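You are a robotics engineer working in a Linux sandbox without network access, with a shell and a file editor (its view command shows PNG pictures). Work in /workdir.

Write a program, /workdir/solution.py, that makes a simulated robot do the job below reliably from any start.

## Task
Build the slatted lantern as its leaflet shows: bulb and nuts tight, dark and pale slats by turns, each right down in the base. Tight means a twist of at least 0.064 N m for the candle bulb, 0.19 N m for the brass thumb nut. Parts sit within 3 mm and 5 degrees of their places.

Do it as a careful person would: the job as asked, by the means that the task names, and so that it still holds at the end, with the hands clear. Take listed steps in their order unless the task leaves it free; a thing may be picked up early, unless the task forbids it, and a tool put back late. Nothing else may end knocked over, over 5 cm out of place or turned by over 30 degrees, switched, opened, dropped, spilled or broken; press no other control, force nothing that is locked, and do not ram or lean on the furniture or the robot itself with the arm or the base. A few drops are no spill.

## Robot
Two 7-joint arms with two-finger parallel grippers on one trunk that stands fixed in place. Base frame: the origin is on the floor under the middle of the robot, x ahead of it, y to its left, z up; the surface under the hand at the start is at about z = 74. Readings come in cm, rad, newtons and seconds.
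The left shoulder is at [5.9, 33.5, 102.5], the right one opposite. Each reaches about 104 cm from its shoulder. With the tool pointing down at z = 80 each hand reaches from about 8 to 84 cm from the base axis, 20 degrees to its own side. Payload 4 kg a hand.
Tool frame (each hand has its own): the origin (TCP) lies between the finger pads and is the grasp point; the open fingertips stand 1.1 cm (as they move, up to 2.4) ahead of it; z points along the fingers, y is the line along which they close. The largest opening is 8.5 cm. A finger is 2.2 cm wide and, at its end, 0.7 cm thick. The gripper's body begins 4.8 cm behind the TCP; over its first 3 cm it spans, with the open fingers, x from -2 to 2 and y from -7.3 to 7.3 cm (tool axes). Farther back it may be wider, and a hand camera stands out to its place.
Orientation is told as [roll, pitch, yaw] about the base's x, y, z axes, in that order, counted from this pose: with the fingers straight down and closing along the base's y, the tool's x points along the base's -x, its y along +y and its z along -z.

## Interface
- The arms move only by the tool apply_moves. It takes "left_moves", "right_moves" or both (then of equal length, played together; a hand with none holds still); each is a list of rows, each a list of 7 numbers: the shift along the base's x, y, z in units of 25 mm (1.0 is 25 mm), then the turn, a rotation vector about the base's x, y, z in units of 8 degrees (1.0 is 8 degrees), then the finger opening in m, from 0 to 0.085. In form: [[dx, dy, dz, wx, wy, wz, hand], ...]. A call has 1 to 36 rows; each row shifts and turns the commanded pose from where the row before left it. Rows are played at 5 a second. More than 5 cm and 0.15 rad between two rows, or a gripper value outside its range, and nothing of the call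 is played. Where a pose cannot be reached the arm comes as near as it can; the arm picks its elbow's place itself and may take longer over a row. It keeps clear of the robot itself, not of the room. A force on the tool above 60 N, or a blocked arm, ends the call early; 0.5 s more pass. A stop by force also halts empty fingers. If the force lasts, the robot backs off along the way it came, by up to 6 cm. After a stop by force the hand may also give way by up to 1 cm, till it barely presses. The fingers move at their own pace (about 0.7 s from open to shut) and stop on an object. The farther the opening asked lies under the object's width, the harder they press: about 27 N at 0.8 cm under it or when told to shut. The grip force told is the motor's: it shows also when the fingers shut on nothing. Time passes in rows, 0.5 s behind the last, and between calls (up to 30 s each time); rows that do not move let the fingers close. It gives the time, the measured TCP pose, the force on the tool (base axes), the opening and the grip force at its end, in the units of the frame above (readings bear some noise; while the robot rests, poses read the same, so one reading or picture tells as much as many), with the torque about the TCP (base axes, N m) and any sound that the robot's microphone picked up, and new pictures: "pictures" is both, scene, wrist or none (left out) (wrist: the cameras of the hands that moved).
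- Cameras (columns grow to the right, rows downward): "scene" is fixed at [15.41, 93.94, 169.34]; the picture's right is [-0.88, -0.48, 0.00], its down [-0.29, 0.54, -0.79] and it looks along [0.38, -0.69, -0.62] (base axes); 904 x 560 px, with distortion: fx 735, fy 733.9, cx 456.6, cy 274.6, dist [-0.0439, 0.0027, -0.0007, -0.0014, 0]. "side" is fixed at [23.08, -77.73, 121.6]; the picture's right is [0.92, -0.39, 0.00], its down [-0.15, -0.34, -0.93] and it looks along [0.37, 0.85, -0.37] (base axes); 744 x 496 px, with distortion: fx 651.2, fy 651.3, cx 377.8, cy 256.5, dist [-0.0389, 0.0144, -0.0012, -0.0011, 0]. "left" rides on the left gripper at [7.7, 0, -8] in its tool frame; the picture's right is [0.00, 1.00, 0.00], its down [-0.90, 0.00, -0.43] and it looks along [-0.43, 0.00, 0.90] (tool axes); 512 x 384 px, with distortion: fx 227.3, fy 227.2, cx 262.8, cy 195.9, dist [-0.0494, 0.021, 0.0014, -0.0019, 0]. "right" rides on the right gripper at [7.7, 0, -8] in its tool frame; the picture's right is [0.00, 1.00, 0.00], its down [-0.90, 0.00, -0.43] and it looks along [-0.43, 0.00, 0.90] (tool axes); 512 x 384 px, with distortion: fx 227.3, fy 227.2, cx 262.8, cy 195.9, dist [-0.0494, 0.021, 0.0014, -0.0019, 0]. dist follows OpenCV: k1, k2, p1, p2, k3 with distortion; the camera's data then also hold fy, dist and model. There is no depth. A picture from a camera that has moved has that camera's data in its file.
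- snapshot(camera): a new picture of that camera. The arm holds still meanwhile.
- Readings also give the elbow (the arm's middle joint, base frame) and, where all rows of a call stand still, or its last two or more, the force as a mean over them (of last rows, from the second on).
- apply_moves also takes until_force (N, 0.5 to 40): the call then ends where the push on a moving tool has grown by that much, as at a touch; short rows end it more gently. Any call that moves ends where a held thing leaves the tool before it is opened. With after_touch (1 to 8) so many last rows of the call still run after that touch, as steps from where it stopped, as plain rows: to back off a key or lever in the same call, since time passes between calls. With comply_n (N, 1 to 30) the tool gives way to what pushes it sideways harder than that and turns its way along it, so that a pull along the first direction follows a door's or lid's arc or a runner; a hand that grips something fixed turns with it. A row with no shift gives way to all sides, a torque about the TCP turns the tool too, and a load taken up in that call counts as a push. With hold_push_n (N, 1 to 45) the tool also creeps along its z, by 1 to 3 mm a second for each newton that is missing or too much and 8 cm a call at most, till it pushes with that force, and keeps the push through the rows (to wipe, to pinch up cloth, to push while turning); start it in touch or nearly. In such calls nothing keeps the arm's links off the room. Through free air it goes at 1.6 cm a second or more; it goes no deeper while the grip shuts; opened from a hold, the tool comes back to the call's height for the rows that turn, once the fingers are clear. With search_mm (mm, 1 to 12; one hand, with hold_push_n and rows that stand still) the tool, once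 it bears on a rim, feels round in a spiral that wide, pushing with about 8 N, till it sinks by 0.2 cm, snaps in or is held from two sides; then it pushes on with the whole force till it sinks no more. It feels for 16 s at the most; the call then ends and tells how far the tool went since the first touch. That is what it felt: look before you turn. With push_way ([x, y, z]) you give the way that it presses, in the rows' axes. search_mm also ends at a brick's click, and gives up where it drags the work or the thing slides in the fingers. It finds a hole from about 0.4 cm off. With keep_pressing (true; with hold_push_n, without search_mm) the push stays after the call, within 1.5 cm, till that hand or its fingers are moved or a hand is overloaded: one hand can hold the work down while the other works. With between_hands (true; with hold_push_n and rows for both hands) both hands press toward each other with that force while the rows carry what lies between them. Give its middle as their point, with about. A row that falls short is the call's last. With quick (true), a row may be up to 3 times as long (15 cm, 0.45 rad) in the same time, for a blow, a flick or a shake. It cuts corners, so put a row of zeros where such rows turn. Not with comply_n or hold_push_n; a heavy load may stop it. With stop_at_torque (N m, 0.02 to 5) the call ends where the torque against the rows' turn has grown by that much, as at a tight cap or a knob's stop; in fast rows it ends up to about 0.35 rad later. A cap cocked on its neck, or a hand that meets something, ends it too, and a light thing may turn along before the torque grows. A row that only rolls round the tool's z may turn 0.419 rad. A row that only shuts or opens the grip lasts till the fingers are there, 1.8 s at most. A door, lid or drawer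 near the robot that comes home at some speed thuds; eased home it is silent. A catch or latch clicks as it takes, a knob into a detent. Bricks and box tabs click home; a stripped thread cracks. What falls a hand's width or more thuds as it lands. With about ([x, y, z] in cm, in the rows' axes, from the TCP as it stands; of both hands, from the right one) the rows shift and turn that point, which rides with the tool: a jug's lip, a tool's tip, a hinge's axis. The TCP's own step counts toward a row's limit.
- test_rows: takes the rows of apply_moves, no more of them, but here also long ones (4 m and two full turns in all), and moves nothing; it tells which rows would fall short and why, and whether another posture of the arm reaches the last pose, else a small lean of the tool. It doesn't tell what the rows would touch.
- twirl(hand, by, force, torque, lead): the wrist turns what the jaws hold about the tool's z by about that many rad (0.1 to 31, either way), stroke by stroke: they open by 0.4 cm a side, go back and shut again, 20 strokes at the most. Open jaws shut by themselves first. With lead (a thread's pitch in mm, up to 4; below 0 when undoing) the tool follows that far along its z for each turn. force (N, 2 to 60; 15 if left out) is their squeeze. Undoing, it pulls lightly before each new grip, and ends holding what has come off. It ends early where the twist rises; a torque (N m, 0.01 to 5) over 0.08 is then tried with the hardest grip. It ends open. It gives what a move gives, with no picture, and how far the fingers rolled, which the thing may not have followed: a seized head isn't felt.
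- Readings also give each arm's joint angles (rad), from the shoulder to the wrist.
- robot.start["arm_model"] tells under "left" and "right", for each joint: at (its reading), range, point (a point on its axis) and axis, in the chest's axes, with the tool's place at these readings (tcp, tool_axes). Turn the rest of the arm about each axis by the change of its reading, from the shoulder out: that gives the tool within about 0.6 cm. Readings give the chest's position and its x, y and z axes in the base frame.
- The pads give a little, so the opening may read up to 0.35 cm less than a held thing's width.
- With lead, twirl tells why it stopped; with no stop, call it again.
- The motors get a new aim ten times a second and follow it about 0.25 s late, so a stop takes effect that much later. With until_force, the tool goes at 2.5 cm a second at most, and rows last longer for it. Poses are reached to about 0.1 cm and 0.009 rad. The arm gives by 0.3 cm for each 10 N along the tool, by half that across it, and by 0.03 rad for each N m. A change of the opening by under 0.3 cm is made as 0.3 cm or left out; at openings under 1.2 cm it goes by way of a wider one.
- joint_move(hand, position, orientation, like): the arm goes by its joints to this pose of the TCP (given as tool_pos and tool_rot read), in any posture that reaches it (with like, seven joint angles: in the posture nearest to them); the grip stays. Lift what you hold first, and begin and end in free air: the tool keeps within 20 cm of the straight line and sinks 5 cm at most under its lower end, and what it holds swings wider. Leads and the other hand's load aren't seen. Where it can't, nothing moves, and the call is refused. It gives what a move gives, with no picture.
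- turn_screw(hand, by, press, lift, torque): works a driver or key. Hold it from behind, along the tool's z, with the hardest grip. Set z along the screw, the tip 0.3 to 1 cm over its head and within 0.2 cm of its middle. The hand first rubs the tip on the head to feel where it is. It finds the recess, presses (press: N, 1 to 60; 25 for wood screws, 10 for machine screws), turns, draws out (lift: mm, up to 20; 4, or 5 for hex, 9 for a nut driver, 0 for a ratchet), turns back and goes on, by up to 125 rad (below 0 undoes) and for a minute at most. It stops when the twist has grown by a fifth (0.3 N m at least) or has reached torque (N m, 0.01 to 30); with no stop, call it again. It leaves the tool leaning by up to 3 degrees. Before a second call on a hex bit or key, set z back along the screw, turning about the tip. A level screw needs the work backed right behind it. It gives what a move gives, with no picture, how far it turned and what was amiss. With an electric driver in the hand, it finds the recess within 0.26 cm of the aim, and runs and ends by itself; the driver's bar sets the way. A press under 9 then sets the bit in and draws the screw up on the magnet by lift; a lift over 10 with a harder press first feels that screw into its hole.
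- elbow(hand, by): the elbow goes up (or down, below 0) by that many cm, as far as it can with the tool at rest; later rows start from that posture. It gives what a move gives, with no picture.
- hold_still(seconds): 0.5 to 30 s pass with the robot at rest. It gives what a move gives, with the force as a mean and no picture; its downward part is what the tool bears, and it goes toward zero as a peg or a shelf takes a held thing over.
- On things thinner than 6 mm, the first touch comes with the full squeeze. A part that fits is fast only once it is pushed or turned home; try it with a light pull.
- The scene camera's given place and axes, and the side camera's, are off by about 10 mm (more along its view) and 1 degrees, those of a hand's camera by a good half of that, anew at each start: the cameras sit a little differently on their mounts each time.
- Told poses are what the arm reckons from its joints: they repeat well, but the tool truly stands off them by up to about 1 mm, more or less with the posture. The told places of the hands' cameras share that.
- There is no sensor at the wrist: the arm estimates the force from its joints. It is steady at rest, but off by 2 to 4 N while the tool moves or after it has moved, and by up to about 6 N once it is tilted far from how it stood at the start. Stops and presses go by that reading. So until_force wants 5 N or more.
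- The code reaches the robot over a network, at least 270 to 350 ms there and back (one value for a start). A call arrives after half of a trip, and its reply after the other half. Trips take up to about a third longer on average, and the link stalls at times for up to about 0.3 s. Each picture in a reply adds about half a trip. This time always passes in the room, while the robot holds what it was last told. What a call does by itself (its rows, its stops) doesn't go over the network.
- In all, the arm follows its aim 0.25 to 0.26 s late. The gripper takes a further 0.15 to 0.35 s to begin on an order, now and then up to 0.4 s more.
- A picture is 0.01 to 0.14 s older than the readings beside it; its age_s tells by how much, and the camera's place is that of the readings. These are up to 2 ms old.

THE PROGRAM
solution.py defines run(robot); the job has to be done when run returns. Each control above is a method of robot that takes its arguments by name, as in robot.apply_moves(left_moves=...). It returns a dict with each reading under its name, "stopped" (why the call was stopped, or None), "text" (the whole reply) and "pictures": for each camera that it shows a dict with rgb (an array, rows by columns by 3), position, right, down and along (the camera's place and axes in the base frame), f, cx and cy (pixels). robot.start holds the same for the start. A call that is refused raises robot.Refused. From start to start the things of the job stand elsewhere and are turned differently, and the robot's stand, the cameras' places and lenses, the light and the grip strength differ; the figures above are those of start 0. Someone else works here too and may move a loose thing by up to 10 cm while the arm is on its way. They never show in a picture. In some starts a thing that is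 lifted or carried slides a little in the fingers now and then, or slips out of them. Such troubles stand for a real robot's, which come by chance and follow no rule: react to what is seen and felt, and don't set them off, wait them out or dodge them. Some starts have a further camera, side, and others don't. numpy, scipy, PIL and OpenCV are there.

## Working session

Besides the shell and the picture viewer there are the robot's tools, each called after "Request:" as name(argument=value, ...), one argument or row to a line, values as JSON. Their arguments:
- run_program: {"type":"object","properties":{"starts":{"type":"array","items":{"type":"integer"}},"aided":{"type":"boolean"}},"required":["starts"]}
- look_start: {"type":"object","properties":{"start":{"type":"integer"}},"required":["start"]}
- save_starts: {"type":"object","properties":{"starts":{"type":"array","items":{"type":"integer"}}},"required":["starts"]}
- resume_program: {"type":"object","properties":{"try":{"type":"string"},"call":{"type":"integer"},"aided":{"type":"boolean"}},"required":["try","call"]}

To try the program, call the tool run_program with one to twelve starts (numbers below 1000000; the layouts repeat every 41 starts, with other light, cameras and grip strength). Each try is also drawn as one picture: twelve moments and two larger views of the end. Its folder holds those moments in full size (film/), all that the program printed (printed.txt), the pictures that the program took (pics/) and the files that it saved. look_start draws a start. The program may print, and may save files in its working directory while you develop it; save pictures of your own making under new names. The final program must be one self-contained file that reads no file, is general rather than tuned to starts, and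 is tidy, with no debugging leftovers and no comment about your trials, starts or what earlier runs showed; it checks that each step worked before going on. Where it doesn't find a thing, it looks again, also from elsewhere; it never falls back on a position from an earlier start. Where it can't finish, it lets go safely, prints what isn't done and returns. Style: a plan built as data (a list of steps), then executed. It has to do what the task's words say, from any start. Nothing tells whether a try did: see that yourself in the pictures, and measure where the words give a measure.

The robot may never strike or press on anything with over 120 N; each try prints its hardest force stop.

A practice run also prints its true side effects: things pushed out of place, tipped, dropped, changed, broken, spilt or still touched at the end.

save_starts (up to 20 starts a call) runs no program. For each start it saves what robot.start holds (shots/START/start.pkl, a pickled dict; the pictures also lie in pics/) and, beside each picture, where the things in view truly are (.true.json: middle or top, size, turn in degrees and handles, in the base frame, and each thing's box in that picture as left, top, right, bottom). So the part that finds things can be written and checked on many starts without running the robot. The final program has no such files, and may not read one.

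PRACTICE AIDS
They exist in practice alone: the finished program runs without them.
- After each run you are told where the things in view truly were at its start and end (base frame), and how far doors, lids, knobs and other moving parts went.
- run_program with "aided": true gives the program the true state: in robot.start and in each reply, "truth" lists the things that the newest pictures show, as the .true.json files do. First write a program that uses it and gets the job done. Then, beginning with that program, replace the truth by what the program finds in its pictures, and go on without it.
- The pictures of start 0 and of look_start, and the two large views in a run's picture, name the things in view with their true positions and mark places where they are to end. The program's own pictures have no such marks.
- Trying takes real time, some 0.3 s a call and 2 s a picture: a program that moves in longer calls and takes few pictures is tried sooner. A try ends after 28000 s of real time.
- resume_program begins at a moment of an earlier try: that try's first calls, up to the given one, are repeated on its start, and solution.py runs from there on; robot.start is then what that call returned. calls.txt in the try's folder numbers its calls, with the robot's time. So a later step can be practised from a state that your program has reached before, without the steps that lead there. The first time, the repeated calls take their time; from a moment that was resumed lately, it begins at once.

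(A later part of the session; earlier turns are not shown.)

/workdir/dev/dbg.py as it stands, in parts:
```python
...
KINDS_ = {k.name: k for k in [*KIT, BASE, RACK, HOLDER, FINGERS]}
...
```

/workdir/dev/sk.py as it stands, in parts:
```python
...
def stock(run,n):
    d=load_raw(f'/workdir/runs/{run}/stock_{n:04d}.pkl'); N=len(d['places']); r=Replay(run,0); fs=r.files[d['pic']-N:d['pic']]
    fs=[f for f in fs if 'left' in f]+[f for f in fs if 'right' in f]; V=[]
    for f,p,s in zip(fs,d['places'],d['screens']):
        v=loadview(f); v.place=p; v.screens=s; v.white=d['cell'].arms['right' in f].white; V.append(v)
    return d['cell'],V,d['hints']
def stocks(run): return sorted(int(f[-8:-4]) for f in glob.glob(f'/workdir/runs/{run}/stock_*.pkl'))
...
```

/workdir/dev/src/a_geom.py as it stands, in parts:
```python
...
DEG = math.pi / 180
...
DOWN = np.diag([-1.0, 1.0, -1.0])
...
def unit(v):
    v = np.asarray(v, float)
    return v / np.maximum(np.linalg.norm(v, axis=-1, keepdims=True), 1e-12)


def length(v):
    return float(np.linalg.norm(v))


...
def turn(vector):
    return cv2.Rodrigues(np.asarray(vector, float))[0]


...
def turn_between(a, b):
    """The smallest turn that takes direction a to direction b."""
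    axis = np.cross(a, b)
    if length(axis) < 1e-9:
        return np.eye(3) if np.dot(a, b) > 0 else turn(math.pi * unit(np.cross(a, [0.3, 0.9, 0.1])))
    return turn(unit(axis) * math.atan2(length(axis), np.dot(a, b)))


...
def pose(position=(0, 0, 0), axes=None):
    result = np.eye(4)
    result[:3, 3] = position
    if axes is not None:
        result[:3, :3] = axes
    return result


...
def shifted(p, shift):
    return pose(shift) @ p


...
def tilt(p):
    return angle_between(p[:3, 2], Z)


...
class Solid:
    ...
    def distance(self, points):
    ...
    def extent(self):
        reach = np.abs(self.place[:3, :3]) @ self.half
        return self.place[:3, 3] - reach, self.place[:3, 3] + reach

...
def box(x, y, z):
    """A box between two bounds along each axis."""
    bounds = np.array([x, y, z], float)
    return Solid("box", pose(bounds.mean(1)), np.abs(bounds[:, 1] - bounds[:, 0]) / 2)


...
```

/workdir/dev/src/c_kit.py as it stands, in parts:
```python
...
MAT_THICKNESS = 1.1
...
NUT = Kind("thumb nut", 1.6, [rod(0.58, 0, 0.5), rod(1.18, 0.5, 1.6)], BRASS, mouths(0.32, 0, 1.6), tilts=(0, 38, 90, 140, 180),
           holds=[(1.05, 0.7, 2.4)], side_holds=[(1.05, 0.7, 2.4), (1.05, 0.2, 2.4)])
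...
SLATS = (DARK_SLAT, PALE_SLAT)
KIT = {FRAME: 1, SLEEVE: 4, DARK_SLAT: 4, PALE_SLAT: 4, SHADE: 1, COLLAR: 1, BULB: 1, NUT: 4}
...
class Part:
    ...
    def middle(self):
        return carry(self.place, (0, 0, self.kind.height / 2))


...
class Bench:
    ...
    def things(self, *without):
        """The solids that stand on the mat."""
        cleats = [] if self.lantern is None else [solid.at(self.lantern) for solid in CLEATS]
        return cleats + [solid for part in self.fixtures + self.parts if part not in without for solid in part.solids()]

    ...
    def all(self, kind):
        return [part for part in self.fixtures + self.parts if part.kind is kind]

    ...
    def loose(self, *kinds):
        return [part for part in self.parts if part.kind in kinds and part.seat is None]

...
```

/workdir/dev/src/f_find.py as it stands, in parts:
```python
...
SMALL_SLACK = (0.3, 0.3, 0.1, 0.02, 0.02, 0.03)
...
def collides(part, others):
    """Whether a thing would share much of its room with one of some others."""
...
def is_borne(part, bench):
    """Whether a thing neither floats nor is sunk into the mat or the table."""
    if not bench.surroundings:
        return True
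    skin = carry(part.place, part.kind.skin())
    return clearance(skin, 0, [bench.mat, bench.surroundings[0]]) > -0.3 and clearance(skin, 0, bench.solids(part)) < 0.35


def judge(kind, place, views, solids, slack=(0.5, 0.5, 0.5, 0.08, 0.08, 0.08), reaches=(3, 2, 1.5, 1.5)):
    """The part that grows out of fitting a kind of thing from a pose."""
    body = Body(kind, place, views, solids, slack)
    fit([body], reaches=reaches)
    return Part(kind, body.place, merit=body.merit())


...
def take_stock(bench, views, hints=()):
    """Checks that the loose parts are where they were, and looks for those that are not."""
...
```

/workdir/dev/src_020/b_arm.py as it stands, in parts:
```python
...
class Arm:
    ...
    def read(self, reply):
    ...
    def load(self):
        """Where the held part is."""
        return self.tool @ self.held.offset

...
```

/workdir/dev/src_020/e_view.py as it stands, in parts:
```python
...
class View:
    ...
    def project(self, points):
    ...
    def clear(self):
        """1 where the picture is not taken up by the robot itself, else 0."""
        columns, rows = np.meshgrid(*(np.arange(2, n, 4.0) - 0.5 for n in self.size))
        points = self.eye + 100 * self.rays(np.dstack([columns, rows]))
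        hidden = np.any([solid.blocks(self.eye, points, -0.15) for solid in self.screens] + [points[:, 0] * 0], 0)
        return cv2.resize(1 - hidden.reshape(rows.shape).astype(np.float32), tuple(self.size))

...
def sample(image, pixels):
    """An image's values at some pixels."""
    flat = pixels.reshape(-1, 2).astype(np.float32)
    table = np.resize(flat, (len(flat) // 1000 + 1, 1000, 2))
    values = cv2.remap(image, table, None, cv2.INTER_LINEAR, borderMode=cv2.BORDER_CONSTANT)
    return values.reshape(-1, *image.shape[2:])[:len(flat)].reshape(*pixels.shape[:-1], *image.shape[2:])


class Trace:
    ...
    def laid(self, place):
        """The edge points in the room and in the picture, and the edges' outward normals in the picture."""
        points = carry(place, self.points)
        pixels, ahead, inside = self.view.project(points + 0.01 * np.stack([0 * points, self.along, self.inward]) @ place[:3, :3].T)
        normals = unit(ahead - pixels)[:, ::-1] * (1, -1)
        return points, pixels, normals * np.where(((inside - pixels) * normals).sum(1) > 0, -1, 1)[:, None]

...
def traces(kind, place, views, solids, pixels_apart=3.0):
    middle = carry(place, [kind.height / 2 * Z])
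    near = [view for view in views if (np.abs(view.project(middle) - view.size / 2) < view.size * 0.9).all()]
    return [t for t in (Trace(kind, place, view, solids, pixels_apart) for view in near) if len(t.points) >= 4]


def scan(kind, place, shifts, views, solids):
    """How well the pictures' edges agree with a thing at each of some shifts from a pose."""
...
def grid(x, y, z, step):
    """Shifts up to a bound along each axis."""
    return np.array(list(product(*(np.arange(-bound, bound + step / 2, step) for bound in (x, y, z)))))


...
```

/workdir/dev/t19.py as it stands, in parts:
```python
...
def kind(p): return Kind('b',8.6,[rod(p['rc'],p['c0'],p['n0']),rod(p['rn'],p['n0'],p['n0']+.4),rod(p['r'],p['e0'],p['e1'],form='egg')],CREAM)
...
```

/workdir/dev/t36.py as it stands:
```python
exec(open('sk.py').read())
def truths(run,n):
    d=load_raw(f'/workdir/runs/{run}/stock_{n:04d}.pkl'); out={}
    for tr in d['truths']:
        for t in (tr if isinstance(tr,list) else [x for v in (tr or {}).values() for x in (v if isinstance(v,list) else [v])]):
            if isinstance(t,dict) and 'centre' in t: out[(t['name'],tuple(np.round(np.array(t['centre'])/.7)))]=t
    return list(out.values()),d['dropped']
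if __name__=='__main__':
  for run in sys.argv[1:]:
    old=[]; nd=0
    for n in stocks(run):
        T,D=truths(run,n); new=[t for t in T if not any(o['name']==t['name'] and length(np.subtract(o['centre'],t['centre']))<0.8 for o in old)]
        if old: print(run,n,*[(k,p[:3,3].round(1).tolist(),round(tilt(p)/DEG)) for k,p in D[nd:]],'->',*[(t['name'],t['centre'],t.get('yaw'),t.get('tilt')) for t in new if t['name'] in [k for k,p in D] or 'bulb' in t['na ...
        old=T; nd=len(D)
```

```bash
cd /workdir/dev; export OMP_NUM_THREADS=1; python t36.py 018_start4 018_start16 018_start17 018_start18 019_start20 019_start21 019_start23 019_start25 2>&1 | cut -c1-260; cat x_data.py; ls ../runs | tail -60 | tr '\n' ' '
```

```text
018_start4 186 ('dark slat', [65.3, -27.3, 95.4], 8) -> ('dark slat', [59.5, -37.9, 75.4], -2.0, 90)
018_start4 221 ('pale slat', [65.1, -21.3, 84.7], 1) ->
018_start4 258 ('dark slat', [60.1, -12.4, 95.2], 0) -> ('dark slat', [59.1, -15.0, 78.1], -98.0, 77)
018_start4 295 ('pale slat', [65.1, -26.3, 82.0], 1) -> ('pale slat', [76.3, -22.0, 75.4], -69.0, 90)
018_start4 330 ('dark slat', [56.4, -31.7, 83.7], 2) ->
018_start4 370 ('pale slat', [69.1, -4.6, 94.5], 1) -> ('pale slat', [68.6, -5.0, 86.4], -1.0, 4)
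018_start4 398 ->
018_start4 434 ('pale slat', [60.0, -18.3, 97.7], 31) -> ('pale slat', [11.0, -40.2, 0.2], 126.0, 90)
018_start16 189 ('dark slat', [55.8, -16.6, 81.0], 2) ->
018_start16 224 ('pale slat', [65.1, -16.5, 81.9], 2) ->
018_start16 259 ('dark slat', [65.1, -26.6, 83.7], 2) ->
018_start16 295 ('pale slat', [65.3, -21.1, 82.7], 1) -> ('pale slat', [65.1, -24.2, 86.0], 0.0, 19)
018_start16 330 ('dark slat', [55.7, -26.6, 81.2], 2) ->
018_start16 386 ('dark slat', [64.4, -31.6, 83.6], 2) -> ('pale slat', [68.9, 0.2, 85.0], 0.0, 0) ('dark slat', [68.7, -31.1, 85.7], 0.0, 28)
018_start16 422 ('pale slat', [56.3, -31.8, 82.8], 2) -> ('pale slat', [59.8, -24.9, 78.6], -28.0, 90)
018_start17 181 ('dark slat', [65.1, -31.7, 83.3], 2) ->
018_start17 243 ('dark slat', [64.3, -2.9, 95.1], 1) -> ('dark slat', [63.1, 20.2, 75.4], 14.0, 90)
018_start17 280 ('pale slat', [64.4, 3.1, 95.1], 1) -> ('pale slat', [64.2, 2.9, 86.4], -2.0, 1)
018_start17 317 ('dark slat', [55.7, -31.8, 84.2], 2) ->
018_start17 357 ('pale slat', [68.9, -4.9, 94.3], 0) -> ('pale slat', [68.8, -5.0, 86.4], 0.0, 4)
018_start17 392 ('dark slat', [65.1, -36.7, 82.8], 2) ->
018_start17 428 ('pale slat', [55.6, -36.4, 80.2], 1) -> ('pale slat', [58.2, -36.3, 85.9], 0.0, 16)
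018_start18 182 ('dark slat', [65.4, -31.2, 89.0], 1) -> ('dark slat', [65.4, -34.3, 86.7], 0.0, 20)
018_start18 217 ('pale slat', [65.1, -21.2, 80.1], 1) -> ('pale slat', [67.6, -12.8, 76.8], -172.0, 81) ('candle bulb', [59.2, -17.3, 77.0], 76.0, 98)
018_start18 253 ('dark slat', [56.1, -21.1, 83.8], 0) -> ('dark slat', [53.5, -9.4, 75.4], -7.0, 90)
018_start18 289 ('pale slat', [65.5, -26.4, 82.8], 2) -> ('pale slat', [56.1, -25.7, 79.6], -159.0, 90)
018_start18 324 ('dark slat', [55.6, -31.3, 85.5], 1) -> ('dark slat', [57.5, -31.1, 85.9], 0.0, 12)
018_start18 379 -> ('pale slat', [69.0, -4.8, 85.0], -1.0, 0)
018_start18 416 ('pale slat', [57.1, -24.4, 96.5], 22) -> ('pale slat', [38.1, -18.6, 0.2], 144.0, 90)
019_start20 58 ('brass collar', [75.8, 15.1, 79.8], 3) ->
019_start20 94 ('opal shade', [67.9, 15.8, 83.6], 2) -> ('opal shade', [67.6, 14.7, 80.7], -65.0, 0)
019_start20 130 ('corner sleeve', [58.7, 23.7, 80.7], 1) -> ('corner sleeve', [61.5, 30.6, 75.9], -22.0, 90)
019_start20 167 ('corner sleeve', [58.5, 28.8, 83.4], 1) ->
019_start20 203 ('corner sleeve', [58.5, 34.6, 80.7], 1) ->
019_start20 239 ('corner sleeve', [60.6, 18.6, 95.1], 3) -> ('corner sleeve', [62.2, 24.0, 75.9], -6.0, 90)
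019_start20 275 ('top frame', [72.6, 32.9, 84.1], 3) ->
019_start20 312 ('thumb nut', [58.6, 8.8, 95.1], 6) ->
019_start20 348 ('thumb nut', [51.3, -9.0, 81.7], 4) ->
019_start20 386 ('candle bulb', [61.7, -13.7, 91.1], 1) ->
019_start21 59 ('brass collar', [76.0, 11.8, 90.4], 6) ->
019_start21 95 ('opal shade', [67.6, 15.4, 82.9], 2) -> ('opal shade', [74.8, 16.8, 77.7], 97.0, 90)
019_start21 131 ('corner sleeve', [58.5, 18.4, 79.9], 1) ->
019_start21 169 ('corner sleeve', [65.4, 6.9, 95.3], 1) -> ('corner sleeve', [65.6, 7.1, 81.7], -144.0, 0)
019_start21 205 ('corner sleeve', [58.8, 29.8, 82.7], 2) -> ('corner sleeve', [59.1, 37.4, 75.9], 21.0, 90)
019_start21 241 ('corner sleeve', [58.2, 35.2, 82.6], 1) -> ('corner sleeve', [73.3, 82.7, 0.7], -134.0, 90)
019_start21 278 ('top frame', [72.6, 27.9, 81.4], 2) ->
019_start21 318 ('thumb nut', [61.1, 2.1, 94.9], 6) ->
019_start21 354 ('thumb nut', [55.7, -17.1, 81.9], 5) ->
019_start21 392 ('candle bulb', [62.0, -16.6, 95.1], 1) -> ('candle bulb', [66.8, -15.8, 77.0], 68.0, 98)
019_start23 64 ('brass collar', [67.1, 1.0, 92.7], 3) -> ('brass collar', [67.0, 1.0, 78.3], -94.0, 0)
019_start23 100 ('opal shade', [52.4, 24.6, 79.9], 1) -> ('opal shade', [53.3, 24.6, 80.7], 168.0, 0)
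019_start23 134 ('corner sleeve', [58.5, 23.6, 82.6], 0) ->
019_start23 172 ('corner sleeve', [61.1, 23.0, 95.2], 0) -> ('corner sleeve', [61.1, 23.1, 81.7], -134.0, 0)
019_start23 208 ('corner sleeve', [58.5, 34.9, 80.7], 1) ->
019_start23 244 ('corner sleeve', [58.8, 40.1, 79.8], 1) ->
019_start23 283 ('top frame', [68.8, 10.7, 95.6], 1) -> ('top frame', [64.3, 17.3, 78.6], 106.0, 157) ('corner sleeve', [60.4, 27.2, 75.9], -171.0, 90)
019_start23 312 ->
019_start23 339 ->
019_start23 377 ('candle bulb', [66.7, -6.9, 95.1], 6) -> ('candle bulb', [65.3, -14.7, 77.0], 174.0, 98)
019_start25 59 ('brass collar', [70.1, 8.1, 95.3], 3) -> ('brass collar', [70.0, 8.0, 75.9], -55.0, 0)
019_start25 95 ('opal shade', [52.4, 19.1, 82.9], 2) -> ('opal shade', [64.4, 14.0, 77.7], 8.0, 90)
019_start25 132 ('corner sleeve', [62.2, 14.4, 95.2], 0) -> ('opal shade', [63.3, 13.3, 77.7], 172.0, 90) ('corner sleeve', [23.8, 12.0, 0.7], -133.0, 90)
019_start25 169 ('corner sleeve', [58.5, 24.0, 81.7], 0) ->
019_start25 206 ('corner sleeve', [60.5, 6.7, 95.3], 2) -> ('corner sleeve', [23.2, 4.2, 5.3], -74.0, 90) ('corner sleeve', [22.8, 10.9, 0.7], 51.0, 90)
019_start25 242 ('corner sleeve', [58.8, 35.0, 83.5], 1) ->
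019_start25 279 ('top frame', [72.5, 28.3, 91.5], 4) ->
019_start25 315 ('thumb nut', [54.1, -15.1, 80.8], 2) ->
019_start25 352 ('thumb nut', [77.3, -26.0, 80.8], 3) ->
019_start25 389 ('candle bulb', [61.5, -22.4, 83.4], 4) -> ('candle bulb', [59.3, -22.5, 77.0], -96.0, 98)

# ---- data mode: after a drop only pictures are taken, and the step is left ----
def carry_out(cell, step):
    print(f'STEP 0 call {cell.robot.n} t={cell.robot.t}: {step.title}')
    try: step.action(cell, step.seat)
    except (Trouble, cell.robot.Refused) as t:
        print(step.title, t); arm = cell.carrier()
        if arm: cell.bench.parts.remove(arm.held.part)
        global take_stock
        take_stock = pre_stock
        try: recover(cell, step.seat)
        except Trouble as t: print('recover failed', t)
    return True
def make_plan():
    P = _make_plan(); return [P[k] for k in STEPS]
003_start4 004_start4 005_start4 006_start0 006_start19 006_start2 006_start22 006_start6 006_start9 007_start4 008_start4 009_start4 009_start6 010_start4 011_start4 012_start4 013_start42 013_start43 013_start48 013_start51 013_start52 013_start54 013_start62 013_start66 013_start74 013_start76 013_start80 013_start81 014_start10 014_start11 014_start4 014_start5 015_start10 015_start12 015_start13 015_start9 016_start12 016_start13 016_start15 016_start9 017_start0 017_start22 017_start76 017_start80 018_start16 018_start17 018_start18 018_start4 019_start20 019_start21 019_start23 019_start25 020_start121 020_start84 020_start88 020_start97 
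```

```bash
cd /workdir/dev; export OMP_NUM_THREADS=1; cat > t50.py <<'E'
# evaluation of take_stock on the drop data: python t50.py RUN[:n,n] ...
exec(open('t36.py').read().split("if __name__")[0])
if os.environ.get('X'): exec(open(os.environ['X']).read())
def fix(b):
    t=b.surroundings[0]; lo,hi=t.extent(); b.surroundings[0]=box((lo[0],hi[0]),(lo[1],hi[1]),(0,b.floor-MAT_THICKNESS))
def prepared(run,n):
    c,V,h=stock(run,n); b=c.bench; fix(b); prevs=[k for k in stocks(run) if k<n]
    f=f'cache/found_{run}_{prevs[-1]}.pkl' if prevs else ''
    if os.path.exists(f):
        for name,place in pickle.load(open(f,'rb')):
            p=Part(KINDS_[name],place)
            if len(b.all(p.kind))<KIT[p.kind] and not collides(p,b.parts) and name in [k for k,_ in truths(run,prevs[-1])[1]] and length(p.middle()-c.last)>3 if hasattr(c,'last') else len(b.all(p.kind))<KIT[p.kind] and not collides(p,b.parts): b.parts.append(p)
    return c,V,h
def report(run,n,b,dt):
    T,D=truths(run,n); out=[]
    for t in T:
        k=KINDS_.get(t['name'])
        if k in KIT and t['centre'][2]>70:
            d=[length(p.middle()-t['centre']) for p in b.all(k)]
            if not d or min(d)>0.75: out.append(f"MISS {t['name']} {t['centre']} tilt {t.get('tilt')} yaw {t.get('yaw')}")
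    for p in b.loose(*KIT):
        d=[length(p.middle()-t['centre']) for t in T if t['name']==p.kind.name]
        if p.kind is not NUT and (not d or min(d)>0.75): out.append(f"FALSE {p.kind.name} {p.middle()} tilt {tilt(p.place)/DEG:.0f} merit {p.merit:.2f}")
        elif p.kind is not NUT and p.kind.name==(D[-1][0] if D else '') and tilt(p.place)>3*DEG: out.append(f"ok {p.kind.name} tilt {tilt(p.place)/DEG:.0f} err {min(d):.2f} merit {p.merit:.2f}")
    print(run,n,f'cpu {dt:.0f} nuts {len(b.all(NUT))}',' | '.join(out),flush=True)
if __name__=='__main__':
  for a in sys.argv[1:]:
    run,_,ns=a.partition(':')
    for n in [int(x) for x in ns.split(',')] if ns else stocks(run)[1:]:
        c,V,h=prepared(run,n); t=time.process_time(); take_stock(c.bench,V,h); report(run,n,c.bench,time.process_time()-t)
        pickle.dump([(p.kind.name,p.place) for p in c.bench.loose(*KIT)],open(f'cache/found_{run}_{n}.pkl','wb'))
E
(timeout 1500 python t50.py 018_start4 018_start16 018_start17 018_start18 > /tmp/a1.txt 2>&1 &); timeout 560 python t50.py 019_start20 019_start21 019_start23 019_start25 > /tmp/a2.txt 2>&1; cut -c1-330 /tmp/a1.txt /tmp/a2.txt
```

```text
018_start4 186 cpu 5 nuts 4 ok dark slat tilt 90 err 0.32 merit 0.58
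018_start4 221 cpu 2 nuts 4 
018_start4 258 cpu 10 nuts 4 MISS dark slat [59.1, -15.0, 78.1] tilt 77 yaw -98.0 | ok dark slat tilt 91 err 0.28 merit 0.61
018_start4 295 cpu 12 nuts 4 MISS dark slat [59.1, -15.0, 78.1] tilt 77 yaw -98.0 | MISS pale slat [76.3, -22.0, 75.4] tilt 90 yaw -69.0 | FALSE pale slat [ 57.29 -27.22  84.42] tilt 0 merit 0.37
018_start4 330 cpu 10 nuts 4 MISS dark slat [59.1, -15.0, 78.1] tilt 77 yaw -98.0 | MISS pale slat [76.3, -22.0, 75.4] tilt 90 yaw -69.0 | ok dark slat tilt 90 err 0.23 merit 0.57 | FALSE pale slat [ 57.25 -27.25  84.42] tilt 1 merit 0.36 | FALSE dark slat [ 57.13 -13.46  76.69] tilt 101 merit 0.41
018_start4 370 cpu 7 nuts 4 MISS dark slat [59.1, -15.0, 78.1] tilt 77 yaw -98.0 | MISS pale slat [76.3, -22.0, 75.4] tilt 90 yaw -69.0 | MISS pale slat [68.6, -5.0, 86.4] tilt 4 yaw -1.0 | FALSE dark slat [ 57.09 -13.48  76.7 ] tilt 102 merit 0.37 | FALSE pale slat [68.43 -4.95 84.1 ] tilt 4 merit 0.48 | FALSE pale slat [ 65.5 
018_start4 398 cpu 4 nuts 4 MISS dark slat [59.1, -15.0, 78.1] tilt 77 yaw -98.0 | MISS pale slat [76.3, -22.0, 75.4] tilt 90 yaw -69.0 | MISS pale slat [68.6, -5.0, 86.4] tilt 4 yaw -1.0 | FALSE dark slat [ 57.07 -13.45  76.61] tilt 102 merit 0.34 | FALSE pale slat [68.42 -4.95 84.09] tilt 4 merit 0.53 | FALSE pale slat [ 65.5 
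018_start4 434 cpu 7 nuts 4 MISS dark slat [59.1, -15.0, 78.1] tilt 77 yaw -98.0 | MISS pale slat [68.6, -5.0, 86.4] tilt 4 yaw -1.0 | FALSE dark slat [ 57.06 -13.42  76.74] tilt 102 merit 0.42 | FALSE pale slat [68.43 -4.96 84.1 ] tilt 4 merit 0.49 | FALSE pale slat [ 65.56 -22.43  84.14] tilt 4 merit 0.35 | ok pale slat tilt 9
018_start16 189 cpu 3 nuts 4 
018_start16 224 cpu 2 nuts 4 
018_start16 259 cpu 2 nuts 4 
018_start16 295 cpu 5 nuts 4 MISS pale slat [65.1, -24.2, 86.0] tilt 19 yaw 0.0 | FALSE pale slat [ 63.27 -32.61  83.85] tilt 1 merit 0.39
018_start16 330 cpu 2 nuts 4 MISS pale slat [65.1, -24.2, 86.0] tilt 19 yaw 0.0 | FALSE pale slat [ 63.26 -32.71  83.86] tilt 1 merit 0.33
018_start16 386 cpu 15 nuts 4 MISS pale slat [65.1, -24.2, 86.0] tilt 19 yaw 0.0 | MISS dark slat [68.7, -31.1, 85.7] tilt 28 yaw 0.0 | FALSE dark slat [ 56.26 -25.36  75.89] tilt 92 merit 0.52 | FALSE pale slat [77.59 38.37 76.27] tilt 90 merit 0.46
018_start16 422 cpu 12 nuts 4 MISS pale slat [65.1, -24.2, 86.0] tilt 19 yaw 0.0 | MISS dark slat [68.7, -31.0, 85.6] tilt 28 yaw 0.0 | MISS pale slat [59.8, -24.9, 78.6] tilt 90 yaw -28.0 | FALSE pale slat [77.58 38.37 76.26] tilt 90 merit 0.47 | FALSE dark slat [ 55.29 -22.73  75.5 ] tilt 88 merit 0.62 | FALSE pale slat [67.08
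018_start17 181 cpu 2 nuts 4 
018_start17 243 cpu 6 nuts 4 ok dark slat tilt 90 err 0.04 merit 0.84
018_start17 280 cpu 4 nuts 4 MISS pale slat [64.2, 2.9, 86.4] tilt 1 yaw -2.0 | FALSE pale slat [64.16  2.97 84.07] tilt 1 merit 0.49
018_start17 317 cpu 1 nuts 4 MISS pale slat [64.2, 2.9, 86.4] tilt 1 yaw -2.0 | ok dark slat tilt 90 err 0.05 merit 0.81 | FALSE pale slat [64.17  2.94 84.1 ] tilt 1 merit 0.43
018_start17 357 cpu 5 nuts 4 MISS pale slat [68.8, -5.0, 86.4] tilt 4 yaw 0.0 | MISS pale slat [64.2, 2.9, 86.4] tilt 1 yaw -2.0 | FALSE pale slat [64.17  2.94 84.1 ] tilt 1 merit 0.46 | FALSE pale slat [68.74 -5.33 84.35] tilt 2 merit 0.42
018_start17 392 cpu 1 nuts 4 MISS pale slat [68.8, -5.0, 86.4] tilt 4 yaw 0.0 | MISS pale slat [64.2, 2.9, 86.4] tilt 1 yaw -2.0 | ok dark slat tilt 90 err 0.06 merit 0.85 | FALSE pale slat [64.18  2.93 84.08] tilt 1 merit 0.51 | FALSE pale slat [68.7  -5.28 84.33] tilt 2 merit 0.44
018_start17 428 cpu 7 nuts 4 MISS pale slat [68.8, -5.0, 86.4] tilt 4 yaw 0.0 | MISS pale slat [64.2, 2.9, 86.4] tilt 1 yaw -2.0 | MISS pale slat [58.2, -36.3, 85.9] tilt 16 yaw 0.0 | FALSE pale slat [64.17  2.91 84.08] tilt 1 merit 0.41 | FALSE pale slat [68.77 -5.41 84.3 ] tilt 2 merit 0.40 | FALSE pale slat [ 56.87 -27.76  76
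018_start18 182 cpu 8 nuts 4 MISS dark slat [65.4, -34.3, 86.7] tilt 20 yaw 0.0
018_start18 217 cpu 16 nuts 4 MISS pale slat [67.6, -12.8, 76.8] tilt 81 yaw -172.0 | MISS dark slat [65.4, -34.3, 86.7] tilt 20 yaw 0.0 | FALSE pale slat [ 65.61 -27.11  83.9 ] tilt 2 merit 0.39
018_start18 253 cpu 11 nuts 4 MISS pale slat [67.6, -12.8, 76.8] tilt 81 yaw -172.0 | MISS dark slat [65.4, -34.3, 86.7] tilt 20 yaw 0.0 | FALSE pale slat [ 65.62 -27.09  83.9 ] tilt 2 merit 0.35 | ok dark slat tilt 90 err 0.11 merit 0.59 | FALSE dark slat [82.64 48.28 74.14] tilt 90 merit 0.38
018_start18 289 cpu 18 nuts 4 MISS pale slat [56.1, -25.7, 79.6] tilt 90 yaw -159.0 | MISS dark slat [65.4, -34.3, 86.7] tilt 20 yaw 0.0 | FALSE dark slat [ 80.63 -45.96  74.26] tilt 89 merit 0.36 | ok pale slat tilt 80 err 0.26 merit 0.86 | FALSE pale slat [67.14 32.6  76.7 ] tilt 89 merit 0.45
018_start18 324 cpu 13 nuts 4 MISS pale slat [56.1, -25.7, 79.6] tilt 90 yaw -159.0 | MISS dark slat [57.5, -31.1, 85.9] tilt 12 yaw 0.0 | MISS dark slat [65.4, -34.3, 86.7] tilt 20 yaw 0.0 | ok dark slat tilt 91 err 0.12 merit 0.64 | FALSE pale slat [67.13 32.57 76.7 ] tilt 89 merit 0.46
018_start18 379 cpu 17 nuts 4 MISS pale slat [56.1, -25.7, 79.6] tilt 90 yaw -159.0 | MISS dark slat [57.5, -31.1, 85.9] tilt 12 yaw 0.0 | MISS dark slat [65.4, -34.3, 86.7] tilt 20 yaw 0.0 | ok dark slat tilt 90 err 0.12 merit 0.60 | FALSE dark slat [83.37 48.28 74.15] tilt 90 merit 0.38 | FALSE pale slat [67.16 32.69 76.62] ti
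019_start20 58 cpu 3 nuts 4 
019_start20 94 cpu 3 nuts 4 
019_start20 130 cpu 3 nuts 4 ok corner sleeve tilt 90 err 0.10 merit 0.73
019_start20 167 cpu 2 nuts 4 ok corner sleeve tilt 89 err 0.10 merit 0.73
019_start20 203 cpu 2 nuts 4 ok corner sleeve tilt 90 err 0.06 merit 0.73
019_start20 239 cpu 3 nuts 4 ok corner sleeve tilt 90 err 0.09 merit 0.65 | ok corner sleeve tilt 91 err 0.14 merit 0.70
019_start20 275 cpu 2 nuts 4 
019_start20 312 cpu 4 nuts 4 
019_start20 348 cpu 2 nuts 4 
019_start20 386 cpu 2 nuts 4 
019_start21 59 cpu 3 nuts 4 
019_start21 95 cpu 4 nuts 4 ok opal shade tilt 90 err 0.16 merit 0.83
019_start21 131 cpu 2 nuts 4 
019_start21 169 cpu 3 nuts 4 
019_start21 205 cpu 3 nuts 4 ok corner sleeve tilt 91 err 0.12 merit 0.82
019_start21 241 cpu 10 nuts 4 ok corner sleeve tilt 91 err 0.13 merit 0.80 | FALSE corner sleeve [72.39 20.83 75.9 ] tilt 90 merit 0.50
019_start21 278 cpu 3 nuts 4 FALSE corner sleeve [72.42 20.67 75.86] tilt 90 merit 0.47
019_start21 318 cpu 3 nuts 4 FALSE corner sleeve [72.41 20.41 75.85] tilt 89 merit 0.49
019_start21 354 cpu 3 nuts 4 FALSE corner sleeve [72.45 20.39 75.82] tilt 89 merit 0.48
019_start21 392 cpu 3 nuts 4 FALSE corner sleeve [72.41 20.41 75.81] tilt 89 merit 0.47 | ok candle bulb tilt 98 err 0.22 merit 0.70
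019_start23 64 cpu 2 nuts 4 
019_start23 100 cpu 2 nuts 4 
019_start23 134 cpu 2 nuts 4 
019_start23 172 cpu 3 nuts 4 
019_start23 208 cpu 2 nuts 4 
019_start23 244 cpu 2 nuts 4 
019_start23 283 cpu 17 nuts 3 MISS top frame [64.3, 17.3, 78.6] tilt 157 yaw 106.0
019_start23 312 cpu 16 nuts 3 MISS top frame [64.3, 17.3, 78.6] tilt 157 yaw 106.0
019_start23 339 cpu 13 nuts 3 MISS top frame [64.3, 17.3, 78.6] tilt 157 yaw 106.0
019_start23 377 cpu 15 nuts 3 MISS top frame [64.3, 17.3, 78.6] tilt 157 yaw 106.0 | MISS candle bulb [65.3, -14.7, 77.0] tilt 98 yaw 174.0 | FALSE candle bulb [ 65.18 -16.07  76.76] tilt 81 merit 0.63
019_start25 59 cpu 3 nuts 4 
019_start25 95 cpu 4 nuts 4 ok opal shade tilt 90 err 0.16 merit 0.80
019_start25 132 cpu 9 nuts 4 FALSE corner sleeve [77.22 25.78 76.43] tilt 87 merit 0.39
019_start25 169 cpu 8 nuts 4 FALSE corner sleeve [71.73 21.   75.98] tilt 88 merit 0.45
019_start25 206 cpu 9 nuts 4 FALSE corner sleeve [77.36 26.02 75.97] tilt 89 merit 0.47
019_start25 242 cpu 11 nuts 4 FALSE corner sleeve [72.59 20.01 75.94] tilt 91 merit 0.50 | FALSE corner sleeve [77.25 25.82 76.22] tilt 88 merit 0.43
019_start25 279 cpu 9 nuts 4 FALSE corner sleeve [71.51 20.54 75.97] tilt 90 merit 0.48
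019_start25 315 cpu 7 nuts 4 FALSE corner sleeve [71.59 20.54 75.91] tilt 90 merit 0.51
019_start25 352 cpu 10 nuts 4 FALSE corner sleeve [71.59 20.5  75.94] tilt 90 merit 0.48
019_start25 389 cpu 9 nuts 4 FALSE corner sleeve [71.53 20.65 75.89] tilt 90 merit 0.47 | FALSE corner sleeve [76.66 26.16 76.24] tilt 87 merit 0.36 | ok candle bulb tilt 95 err 0.23 merit 0.75
```

```bash
cd /workdir/runs; for r in 01[0-7]_* 020_*; do n=$(grep -c "^    pick" $r/log.txt 2>/dev/null); echo "$r picks $n: $(grep -E "slipped|not where it was|did not get hold" $r/log.txt | cut -c1-110 | tr '\n' '|')"; done 2>/dev/null | cut -c1-420
```

```text
010_start4 picks 0: 
011_start4 picks 0: 
012_start4 picks 0: 
013_start42 picks 0: 
013_start43 picks 0: 
013_start48 picks 0: 
013_start51 picks 0: 
013_start52 picks 0: 
013_start54 picks 0: 
013_start62 picks 0: 
013_start66 picks 0: 
013_start74 picks 0: 
013_start76 picks 0: 
013_start80 picks 0: 
013_start81 picks 0: 
014_start10 picks 3: 
014_start11 picks 5: 
014_start4 picks 5: 
014_start5 picks 5: 
015_start10 picks 7: 
015_start12 picks 9: 
015_start13 picks 9: 
015_start9 picks 7: 
016_start12 picks 23: nut onto the far right rod: the left hand did not get hold of the thumb nut|
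016_start13 picks 20: 
016_start15 picks 12: 
016_start9 picks 20: 
017_start0 picks 2: 
017_start22 picks 2: 
017_start76 picks 2: 
017_start80 picks 2: 
020_start121 picks 22: nut onto the far left rod: the thumb nut is not where it was|
020_start84 picks 11: 
020_start88 picks 21: 
020_start97 picks 11: 
```

```bash
cd /workdir/runs; for r in 01[4-7]_* 020_*; do echo "$r: $(grep -vE "^(STEP| |END|$)" $r/log.txt | cut -c1-130 | uniq -c| tr '\n' '|')"; done 2>/dev/null | cut -c1-700; cd ../dev; ./lg 020_start121 9 10 | head -40
```

```text
014_start10:       4 collar over the socket: the right arm stopped: the arm fell short|      1 Not done: collar over the socket; bulb into the socket; screw the bulb tight; shade into the collar; sleeve onto the far left rod;|
014_start11:       1 sleeve onto the far left rod: the corner sleeve is not seen in its place|      3 sleeve onto the far left rod: the corner sleeve does not go into its place|      1 Not done: sleeve onto the far left rod; sleeve onto the far right rod; sleeve onto the near left rod; sleeve onto the near right r|
014_start4:       1 sleeve onto the far left rod: the corner sleeve is not seen in its place|      2 sleeve onto the far left rod: the corner sleeve does not go into its place|      1 sleeve onto the far left rod: the corner sleeve is not seen in its place|      1 Not done: sleeve onto the far left rod; sleeve onto the far right rod; sleeve onto the near left rod; sleeve onto the near right r|
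014_start5:       2 sleeve onto the far left rod: the corner sleeve is not seen in its place|      2 sleeve onto the far left rod: the corner sleeve does not go into its place|      1 Not done: sleeve onto the far left rod; sleeve onto the far right rod; sleeve onto the near left rod; sleeve onto the near right r|
015_start10:       1 sleeve onto the far right rod: the left arm stopped: stopped in row 7 (left hand): the held thing left the tool; the commanded pos|      4 sleeve onto the near right rod: the corner sleeve cannot be taken as it lies|      1 Not done: sleeve onto the near right rod; frame onto the rods; nut onto the far left rod; screw the far left nut tight; nut onto t|
015_start12: 
015_start13: 
015_start9: 
016_start12:       1 nut onto the far right rod: the left hand did not get hold of the thumb nut|      1 nut onto the far right rod: the left arm stopped: stopped in row 6 (left hand): the held thing left the tool; the commanded pose i|      1 nut onto the far right rod: the left arm stopped: stopped in row 5 (left hand): the held thing left the tool; the commanded pose i|      1 screw the near left nut tight: the nut does not get tight|      1 dark slat into the right side: the right arm stopped: the arm fell short|      1 pale slat into the near side: the right arm stopped: stopped in row 6 (right hand): the held thing left the tool; the commanded po|      3 pale slat into the near side: t
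016_start13:       1 screw the near left nut tight: the nut does not get tight|      1 screw the near right nut tight: the nut does not get tight|      1 pale slat into the far side: the right arm stopped: the arm fell short|      1 pale slat into the right side: the right arm stopped: the arm fell short|      1 The lantern is built.|
016_start15:       1 screw the far left nut tight: the nut does not get tight|      1 nut onto the near right rod: the thumb nut is not seen in its place|      3 nut onto the near right rod: no thumb nut is in sight|      1 Not done: nut onto the near right rod; screw the near right nut tight; dark slat into the far side; dark slat into the left side; |
016_start9:       1 screw the far left nut tight: the nut does not get tight|      3 screw the far right nut tight: the nut does not get tight|      1 screw the near left nut tight: the nut does not get tight|      2 pale slat into the far side: the right arm stopped: the arm fell short|      1 pale slat into the far side: the pale slat is not seen in its place|      1 The lantern is built.|
017_start0:       1 stopped early|
017_start22:       1 find the parts: not found: candle bulb|      1 bulb into the socket: no candle bulb is in sight|      1 stopped early|
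017_start76:       1 stopped early|
017_start80:       1 stopped early|
020_start121:       1 frame onto the rods: the left arm stopped: stopped in row 6 (left hand): the held thing left the tool; the commanded pose is now t|      1 nut onto the far left rod: the thumb nut is not where it was|      2 pale slat into the far side: the pale slat does not go into its place|      1 pale slat into the far side: the pale slat is not seen in its place|      1 The lantern is built.|
020_start84:       8 nut onto the near right rod: the thumb nut cannot be taken as it lies|      1 Not done: nut onto the near right rod; screw the near right nut tight; dark slat into the far side; dark slat into the left side; |
020_start88:       1 screw the far right nut tight: the thumb nut is not seen in its place|      1 The lantern is built.|
020_start97:       5 screw the far right nut tight: the thumb nut is not seen in its place|      8 nut onto the near right rod: the thumb nut cannot be taken as it lies|      1 Not done: nut onto the near right rod; screw the near right nut tight; dark slat into the far side; dark slat into the left side; |
STEP 9 call 266 t=709.7 real 1321: frame onto the rods
 pick 266 left [72.12 28.65 78.23] yaw -0 lean 20 open 5.3 cost 0.25
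 sight 268 l frame: [72.62 22.91 76.52] ax [-0.1 0.] hd -0.0 moved [0.06 0.01 -0.] 0.0deg merit 0.79 seen 1.00
 sight 270 l frame: [72.68 22.91 76.53] ax [-0. 0.1] hd -0.0 moved [0.06 0. 0.01] 0.2deg merit 0.77 seen 0.88
frame onto the rods: the left arm stopped: stopped in row 6 (left hand): the held thing left the tool; the commanded pose is now the measured one
 RECOVER 275
 survey lantern [67.04 -9.08 77.71] ax [0. 0.] hd -0.1
 pick 301 left [72.2 29.24 78.24] yaw 1 lean 20 open 5.3 cost 0.25
 sight 303 l frame: [72.73 23.51 76.52] ax [-0.1 -0.1] hd 0.6 moved [0.03 0.02 -0.] 0.1deg merit 0.80 seen 0.95
 sight 305 l frame: [72.75 23.53 76.52] ax [-0. 0.1] hd 0.6 moved [0.02 0.02 -0.] 0.2deg merit 0.76 seen 0.88
 sight 311 l frame: [67.07 -9.07 95.94] ax [0.2 0.1] hd 0.4 moved [-0.04 -0.03 0.07] 0.4deg merit 0.72 seen 0.66
 watch 312 [61.96 -17.67 101.93] yaw 60 lean 35
 sight 315 lr frame: [66.88 -8.97 93.23] ax [0.3 0.5] hd 0.1 moved [-0.09 0.06 -0.06] 0.4deg merit 0.75 seen 1.58 
 steer 316 x1 miss [0.04 -0.01 0.03] ax [0.25 -0.18] tool [66.74 -3.38 94.92] yaw -0 lean 20
 lower 317 short 0.51 miss [0.05 -0.08] f [-0.8 1.8 2.5] op 3.49 TOUCH
 sight 319 lr frame: [67.08 -9.13 91.25] ax [4.5 0.1] hd -0.3 moved [-0.01 0.03 0.02] 4.6deg merit 0.73 seen 1.52 
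 lower 321 short -0.07 miss [0.07 0.19] f [-1.3 -2.5 11.5] op 3.49 
 sight 323 lr frame: [67.11 -9.01 90.69] ax [-0.1 0.1] hd -0.5 moved [-0. -0.12 0.05] 4.6deg merit 0.73 seen 1.50 
 sight 327 lr frame: [67.1 -9.02 90.69] ax [0. 0.1] hd -0.3 moved [0.05 0.06 -0.02] 0.3deg merit 0.72 seen 1.85 
STEP 10 call 327 t=836.2 real 1604: nut onto the far left rod
```

```bash
cd /workdir/runs; for r in 015_start10 016_start12 020_start121; do echo == $r; grep -B2 "left the tool" $r/moves.txt | sed -E 's/ tq \[[^]]*\]//; s/ q \[[^]]*\]//' | cut -c1-230; done; cd ../dev; ./lg 016_start12 25 | cut -c1-200 | head -40
```

```text
== 015_start10
145 t=369.7 apply_moves l 11  [ 57.67  18.75 107.97] yaw 15 lean 40 f [-0.1, 1.9, 0.7] op 1.51 sq 38.3 
146 t=377.6 apply_moves r 35  [ 44.91 -44.1  103.07] yaw -30 lean 0 f [2.2, 0.3, -3.3] op 8.53 sq 0.1 
147 t=379.8 apply_moves l 10  [ 67.44  -3.78 107.82] yaw -5 lean 39 f [0.3, 1.2, 2.1] op 0.57 sq 0.0 heard: thud | stopped in row 7 (left hand): the held thing left the tool; the commanded pose is now the measured one
== 016_start12
446 t=1124.2 apply_moves l 4 {'until_force': 12} [57.55 21.43 78.  ] yaw 15 lean 20 f [0.1, 0.2, -0.8] op 4.22 sq 0.1 
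447 t=1125.8 apply_moves l 1  [57.54 21.45 78.  ] yaw 15 lean 20 f [-0.5, 0.2, 0.0] op 2.56 sq 29.9 
448 t=1127.8 apply_moves l 11  [57.57 21.5  86.54] yaw 15 lean 20 f [0.3, 1.0, -1.3] op 1.44 sq 0.2 stopped in row 6 (left hand): the held thing left the tool; the commanded pose is now the measured one
--
479 t=1183.0 apply_moves l 4 {'until_force': 12} [57.51 21.57 78.01] yaw 15 lean 20 f [2.4, 0.7, -0.2] op 4.22 sq 0.1 
480 t=1184.6 apply_moves l 1  [57.54 21.59 78.06] yaw 15 lean 20 f [2.4, 0.9, 0.1] op 2.53 sq 29.5 
481 t=1186.3 apply_moves l 11  [57.65 21.62 85.17] yaw 15 lean 20 f [-0.2, 1.1, -2.7] op 1.44 sq 0.1 stopped in row 5 (left hand): the held thing left the tool; the commanded pose is now the measured one
--
1181 t=2786.3 apply_moves r 4 {'until_force': 12} [ 55.09 -31.2   94.16] yaw 1 lean 25 f [-1.1, 1.2, -1.7] op 2.27 sq 0.0 
1182 t=2787.8 apply_moves r 1  [ 55.12 -31.24  94.15] yaw 1 lean 25 f [-0.5, 0.6, -1.8] op 0.51 sq 27.5 
1183 t=2789.6 apply_moves r 11  [ 55.09 -31.22 104.24] yaw 0 lean 25 f [-2.1, -1.3, -1.8] op 0.0 sq 24.1 stopped in row 6 (right hand): the held thing left the tool; the commanded pose is now the measured one
== 020_start121
273 t=723.5 apply_moves l 1  [72.21 28.74 78.29] yaw -0 lean 20 f [-0.5, 0.4, -0.7] op 5.33 sq 0.1 
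274 t=725.1 apply_moves l 1  [72.21 28.74 78.27] yaw -0 lean 20 f [-0.2, 0.1, -0.5] op 3.49 sq 28.5 
275 t=727.0 apply_moves l 11  [72.21 28.72 87.46] yaw -0 lean 20 f [-0.7, 0.2, 0.6] op 2.63 sq 0.1 stopped in row 6 (left hand): the held thing left the tool; the commanded pose is now the measured one
STEP 25 call 1177 t=2778.1 real 6812: pale slat into the near side
 pick 1177 right [55.17 -31.34 94.22] yaw 1 lean 25 open 2.3 cost 1.71
 sight 1179 r pale slat: [55.95 -31.29 75.55] ax [-0.4 0.] hd 0.6 moved [-0. 0.07 0.] 0.1deg merit 0.30 seen 0.89
pale slat into the near side: the right arm stopped: stopped in row 6 (right hand): the held thing left the tool; the commanded pose is now the measured one
 RECOVER 1183
 survey lantern [66.99 5.93 77.65] ax [0. 0.] hd -0.0
pale slat into the near side: the pale slat cannot be taken as it lies
 RECOVER 1209
 survey lantern [66.99 5.93 77.65] ax [0. 0.] hd -0.0
pale slat into the near side: the pale slat cannot be taken as it lies
 RECOVER 1234
 survey lantern [66.99 5.93 77.65] ax [0. 0.] hd -0.0
pale slat into the near side: the pale slat cannot be taken as it lies
STEP 26 call 1260 t=2941.0 real 7013: let go
STEP 27 call 1260 t=2941.0 real 7013: hands clear
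Not done: pale slat into the near side; hands clear
END call 1262 t=2947.4 real 7018 pics 330
```

```bash
cd /workdir/dev; export OMP_NUM_THREADS=1; cat > lines.py <<'E'
class Strokes:
    """The straight edges in a view that belong to nothing that is known."""

    def __init__(self, view, bench):
        self.view, known = view, np.zeros(view.clear.shape, np.uint8)
        for part in bench.fixtures + bench.parts:
            for trace in traces(part.kind, part.place, [view], bench.things(part), 1.5):
                known[tuple(np.round(trace.laid(part.place)[1]).astype(int).T[::-1])] = 1
        unknown = (1 - cv2.dilate(known, cv2.getStructuringElement(cv2.MORPH_ELLIPSE, (5, 5)))) * view.clear
        self.edges = np.dstack([view.edges * unknown[..., None], unknown])
        detector = cv2.createLineSegmentDetector(cv2.LSD_REFINE_STD, 0.8, 0.7, 1.0)
        found = [detector.detect(np.clip(layer, 0, 255).astype(np.uint8))[0] for layer in (view.tones[..., 0], 2 * view.tones[..., 2] + 100)]
        ends = np.vstack([ends for ends in found if ends is not None]).reshape(-1, 2, 2)
        along = ends[:, :1] + np.linspace(0, 1, 9)[:, None] * (ends[:, 1:] - ends[:, :1])
        self.ends = ends[(np.linalg.norm(ends[:, 1] - ends[:, 0], axis=1) > 14) & (sample(unknown, along).mean(1) > 0.55)]
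        self.rays = view.rays(self.ends.astype(float)).reshape(-1, 2, 3)

    def support(self, ends, radius):
        """The edge strength along the flanks of some rods, beside how much of them counts."""
        view, total = self.view, 0
        points = ends[:, :1] + np.linspace(0.05, 0.95, 6)[:, None] * (ends[:, 1:] - ends[:, :1])
        aside = unit(np.cross(ends[:, 1] - ends[:, 0], ends[:, 0] - view.eye))[:, None]
        for side in {-radius, radius}:
            pixels = view.project(points + side * aside)
            x, y = unit(pixels[:, -1] - pixels[:, 0]).T
            found = sample(self.edges, pixels).mean(1)
            total = total + np.column_stack([found[:, 0] * (y * y - x * x) - 2 * found[:, 1] * x * y, found[:, 2]])
        return total


def support(strokes, ends, radius):
    total = sum(each.support(ends, radius) for each in strokes)
    return total[:, 0] / (total[:, 1] + 3)


def straight_runs(strokes, bench, radius, longest):
    """The axes of rods with a radius (none for an edge) that rise above the mat and whose flanks two views show; the best first."""
    runs = []
    low, high = np.transpose([*bench.area, (bench.floor - MAT_THICKNESS, bench.floor + 22)])
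    for (a, b), sides in product(combinations(strokes, 2), set(product((-radius, radius), repeat=2))):
        normals = [unit(np.cross(each.rays[:, 0], each.rays[:, 1])) for each in (a, b)]
        levels = [normal @ each.view.eye + side for normal, each, side in zip(normals, (a, b), sides)]
        i, j = np.nonzero(np.abs(normals[0] @ normals[1].T) < math.cos(15 * DEG))
        way = np.cross(normals[0][i], normals[1][j])
        foot = np.cross(levels[0][i, None] * normals[1][j] - levels[1][j, None] * normals[0][i], way) / (way * way).sum(1)[:, None]
        way, spans = unit(way), []
        for each, rays in (a, a.rays[i]), (b, b.rays[j]):
            slant, to_eye = (rays * way[:, None]).sum(2), each.view.eye - foot
            spans.append(np.sort(((to_eye * way).sum(1)[:, None] - slant * (rays * to_eye[:, None]).sum(2)) / (1.0001 - slant ** 2), 1))
        span = np.column_stack([np.minimum(*spans)[:, 0], np.maximum(*spans)[:, 1]])
        ends = foot[:, None] + span[..., None] * way[:, None]
        shared, whole = np.minimum(*spans)[:, 1] - np.maximum(*spans)[:, 0], span[:, 1] - span[:, 0]
        runs.append(ends[(shared > 2) & (whole > 4) & (whole < longest + 1) & ((ends > low) & (ends < high)).all((1, 2))
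                         & (ends[..., 2].max(1) > bench.floor + radius + 0.7)])
    runs = np.concatenate(runs)
    runs = runs[np.min([solid.distance(runs).max(1) for solid in bench.surroundings], 0) > 0.6]
    runs = runs[np.argsort(-support(strokes, runs, radius) * np.linalg.norm(runs[:, 1] - runs[:, 0], axis=1) ** 0.3)]
    while len(runs):
        best, way = runs[0], unit(runs[0, 1] - runs[0, 0])
        yield best
        aside = np.linalg.norm(np.cross(runs - best[0], way), axis=2).max(1)
        runs = runs[(aside > 0.7) | (np.abs((runs.mean(1) - best.mean(0)) @ way) > 0.6 * longest)]


def search_lines(kind, views, bench):
    """The best fits of a long part that leans or lies on other things, along the straight edges that nothing explains."""
    strokes, solids = [Strokes(view, bench) for view in views], bench.things()
    half = kind.solids[0].half
    for run in islice(straight_runs(strokes, bench, half[0] * (kind not in SLATS), kind.height), 10):
        way, rough = unit(run[1] - run[0]), []
        places = [pose(run.mean(0), turn_between(Z, way))]
        if kind in SLATS:
            rolls = [places[0] @ pose(axes=turn(angle * DEG * Z)) for angle in range(0, 360, 10)]
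            other_edge = support(strokes, np.array([run + 2 * half[0] * place[:3, 0] for place in rolls]), 0)
            peaks = np.nonzero(other_edge == ndimage.maximum_filter1d(other_edge, 3, mode="wrap"))[0]
            places = [rolls[k] @ pose(half[0] * X, ends) for k in peaks[np.argsort(-other_edge[peaks])[:3]] for ends in (None, DOWN)]
        slides = grid(0.3, 0.3, (kind.height - length(run[1] - run[0])) / 2 + 1, 0.3)
        for place in places:
            place, shifts = place @ pose(-kind.height / 2 * Z), slides @ place[:3, :3].T
            scores = scan(kind, place, shifts, views, solids)
            rough.append((scores.max(), shifted(place, shifts[scores.argmax()])))
        for _, place in sorted(rough, key=lambda item: -item[0])[:2]:
            yield judge(kind, judge(kind, place, views, solids).place, views, solids)
E
cat > t51.py <<'E'
exec(open('t50.py').read().split("if __name__")[0]); exec(open('lines.py').read())
CASES=[('018_start4',258),('018_start4',370),('018_start16',295),('018_start16',386),('018_start16',422),('018_start17',280),('018_start17',357),('018_start17',428),('018_start18',182),('018_start18',217),('018_start18',289),('018_start18',324)]
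for run,n in CASES[int(sys.argv[1])::2]:
    c,V,h=stock(run,n); b=c.bench; fix(b); T,D=truths(run,n); kind=KINDS_[D[-1][0]]
    for p in b.loose(*KIT):
        q=judge(p.kind,p.place,V,b.things(p),SMALL_SLACK); p.place=q.place
        if q.merit<0.25: b.parts.remove(p)
    t=time.process_time(); R=list(search_lines(kind,V,b)); print(run,n,kind.name,'cpu %.1f'%(time.process_time()-t),[(t['name'][0],t['centre'],t['tilt']) for t in T if 'slat' in t['name'] and min(length(p.middle()-t['centre']) for p in b.parts)>1])
    for k,p in sorted(enumerate(R),key=lambda p:-p[1].merit)[:5]:
        d,t=min(((length(p.middle()-t['centre']),t) for t in T if 'slat' in t['name']),key=lambda x:x[0])
        print('   ',k//2,p.middle(),'tilt %.0f merit %.2f'%(tilt(p.place)/DEG,p.merit),'borne',is_borne(p,b),'coll',collides(p,b.parts+b.fixtures),'err %.2f'%d,t['name'] if d<3 else '',flush=True)
E
(python t51.py 0 > /tmp/a1.txt 2>&1 &); python t51.py 1 > /tmp/a2.txt 2>&1; sleep 8; cat /tmp/a1.txt /tmp/a2.txt
```

```text
Traceback (most recent call last):
  File "/workdir/dev/t51.py", line 1, in <module>
    exec(open('t50.py').read().split("if __name__")[0]); exec(open('lines.py').read())
    ~~~~^^^^^^^^^^^^^^^^^^^^^^^^^^^^^^^^^^^^^^^^^^^^^^^
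  File "<string>", line 2
    exec(open('t36.py').read().split("
                                     ^
SyntaxError: unterminated string literal (detected at line 2)
Traceback (most recent call last):
  File "/workdir/dev/t51.py", line 1, in <module>
    exec(open('t50.py').read().split("if __name__")[0]); exec(open('lines.py').read())
    ~~~~^^^^^^^^^^^^^^^^^^^^^^^^^^^^^^^^^^^^^^^^^^^^^^^
  File "<string>", line 2
    exec(open('t36.py').read().split("
                                     ^
SyntaxError: unterminated string literal (detected at line 2)
```

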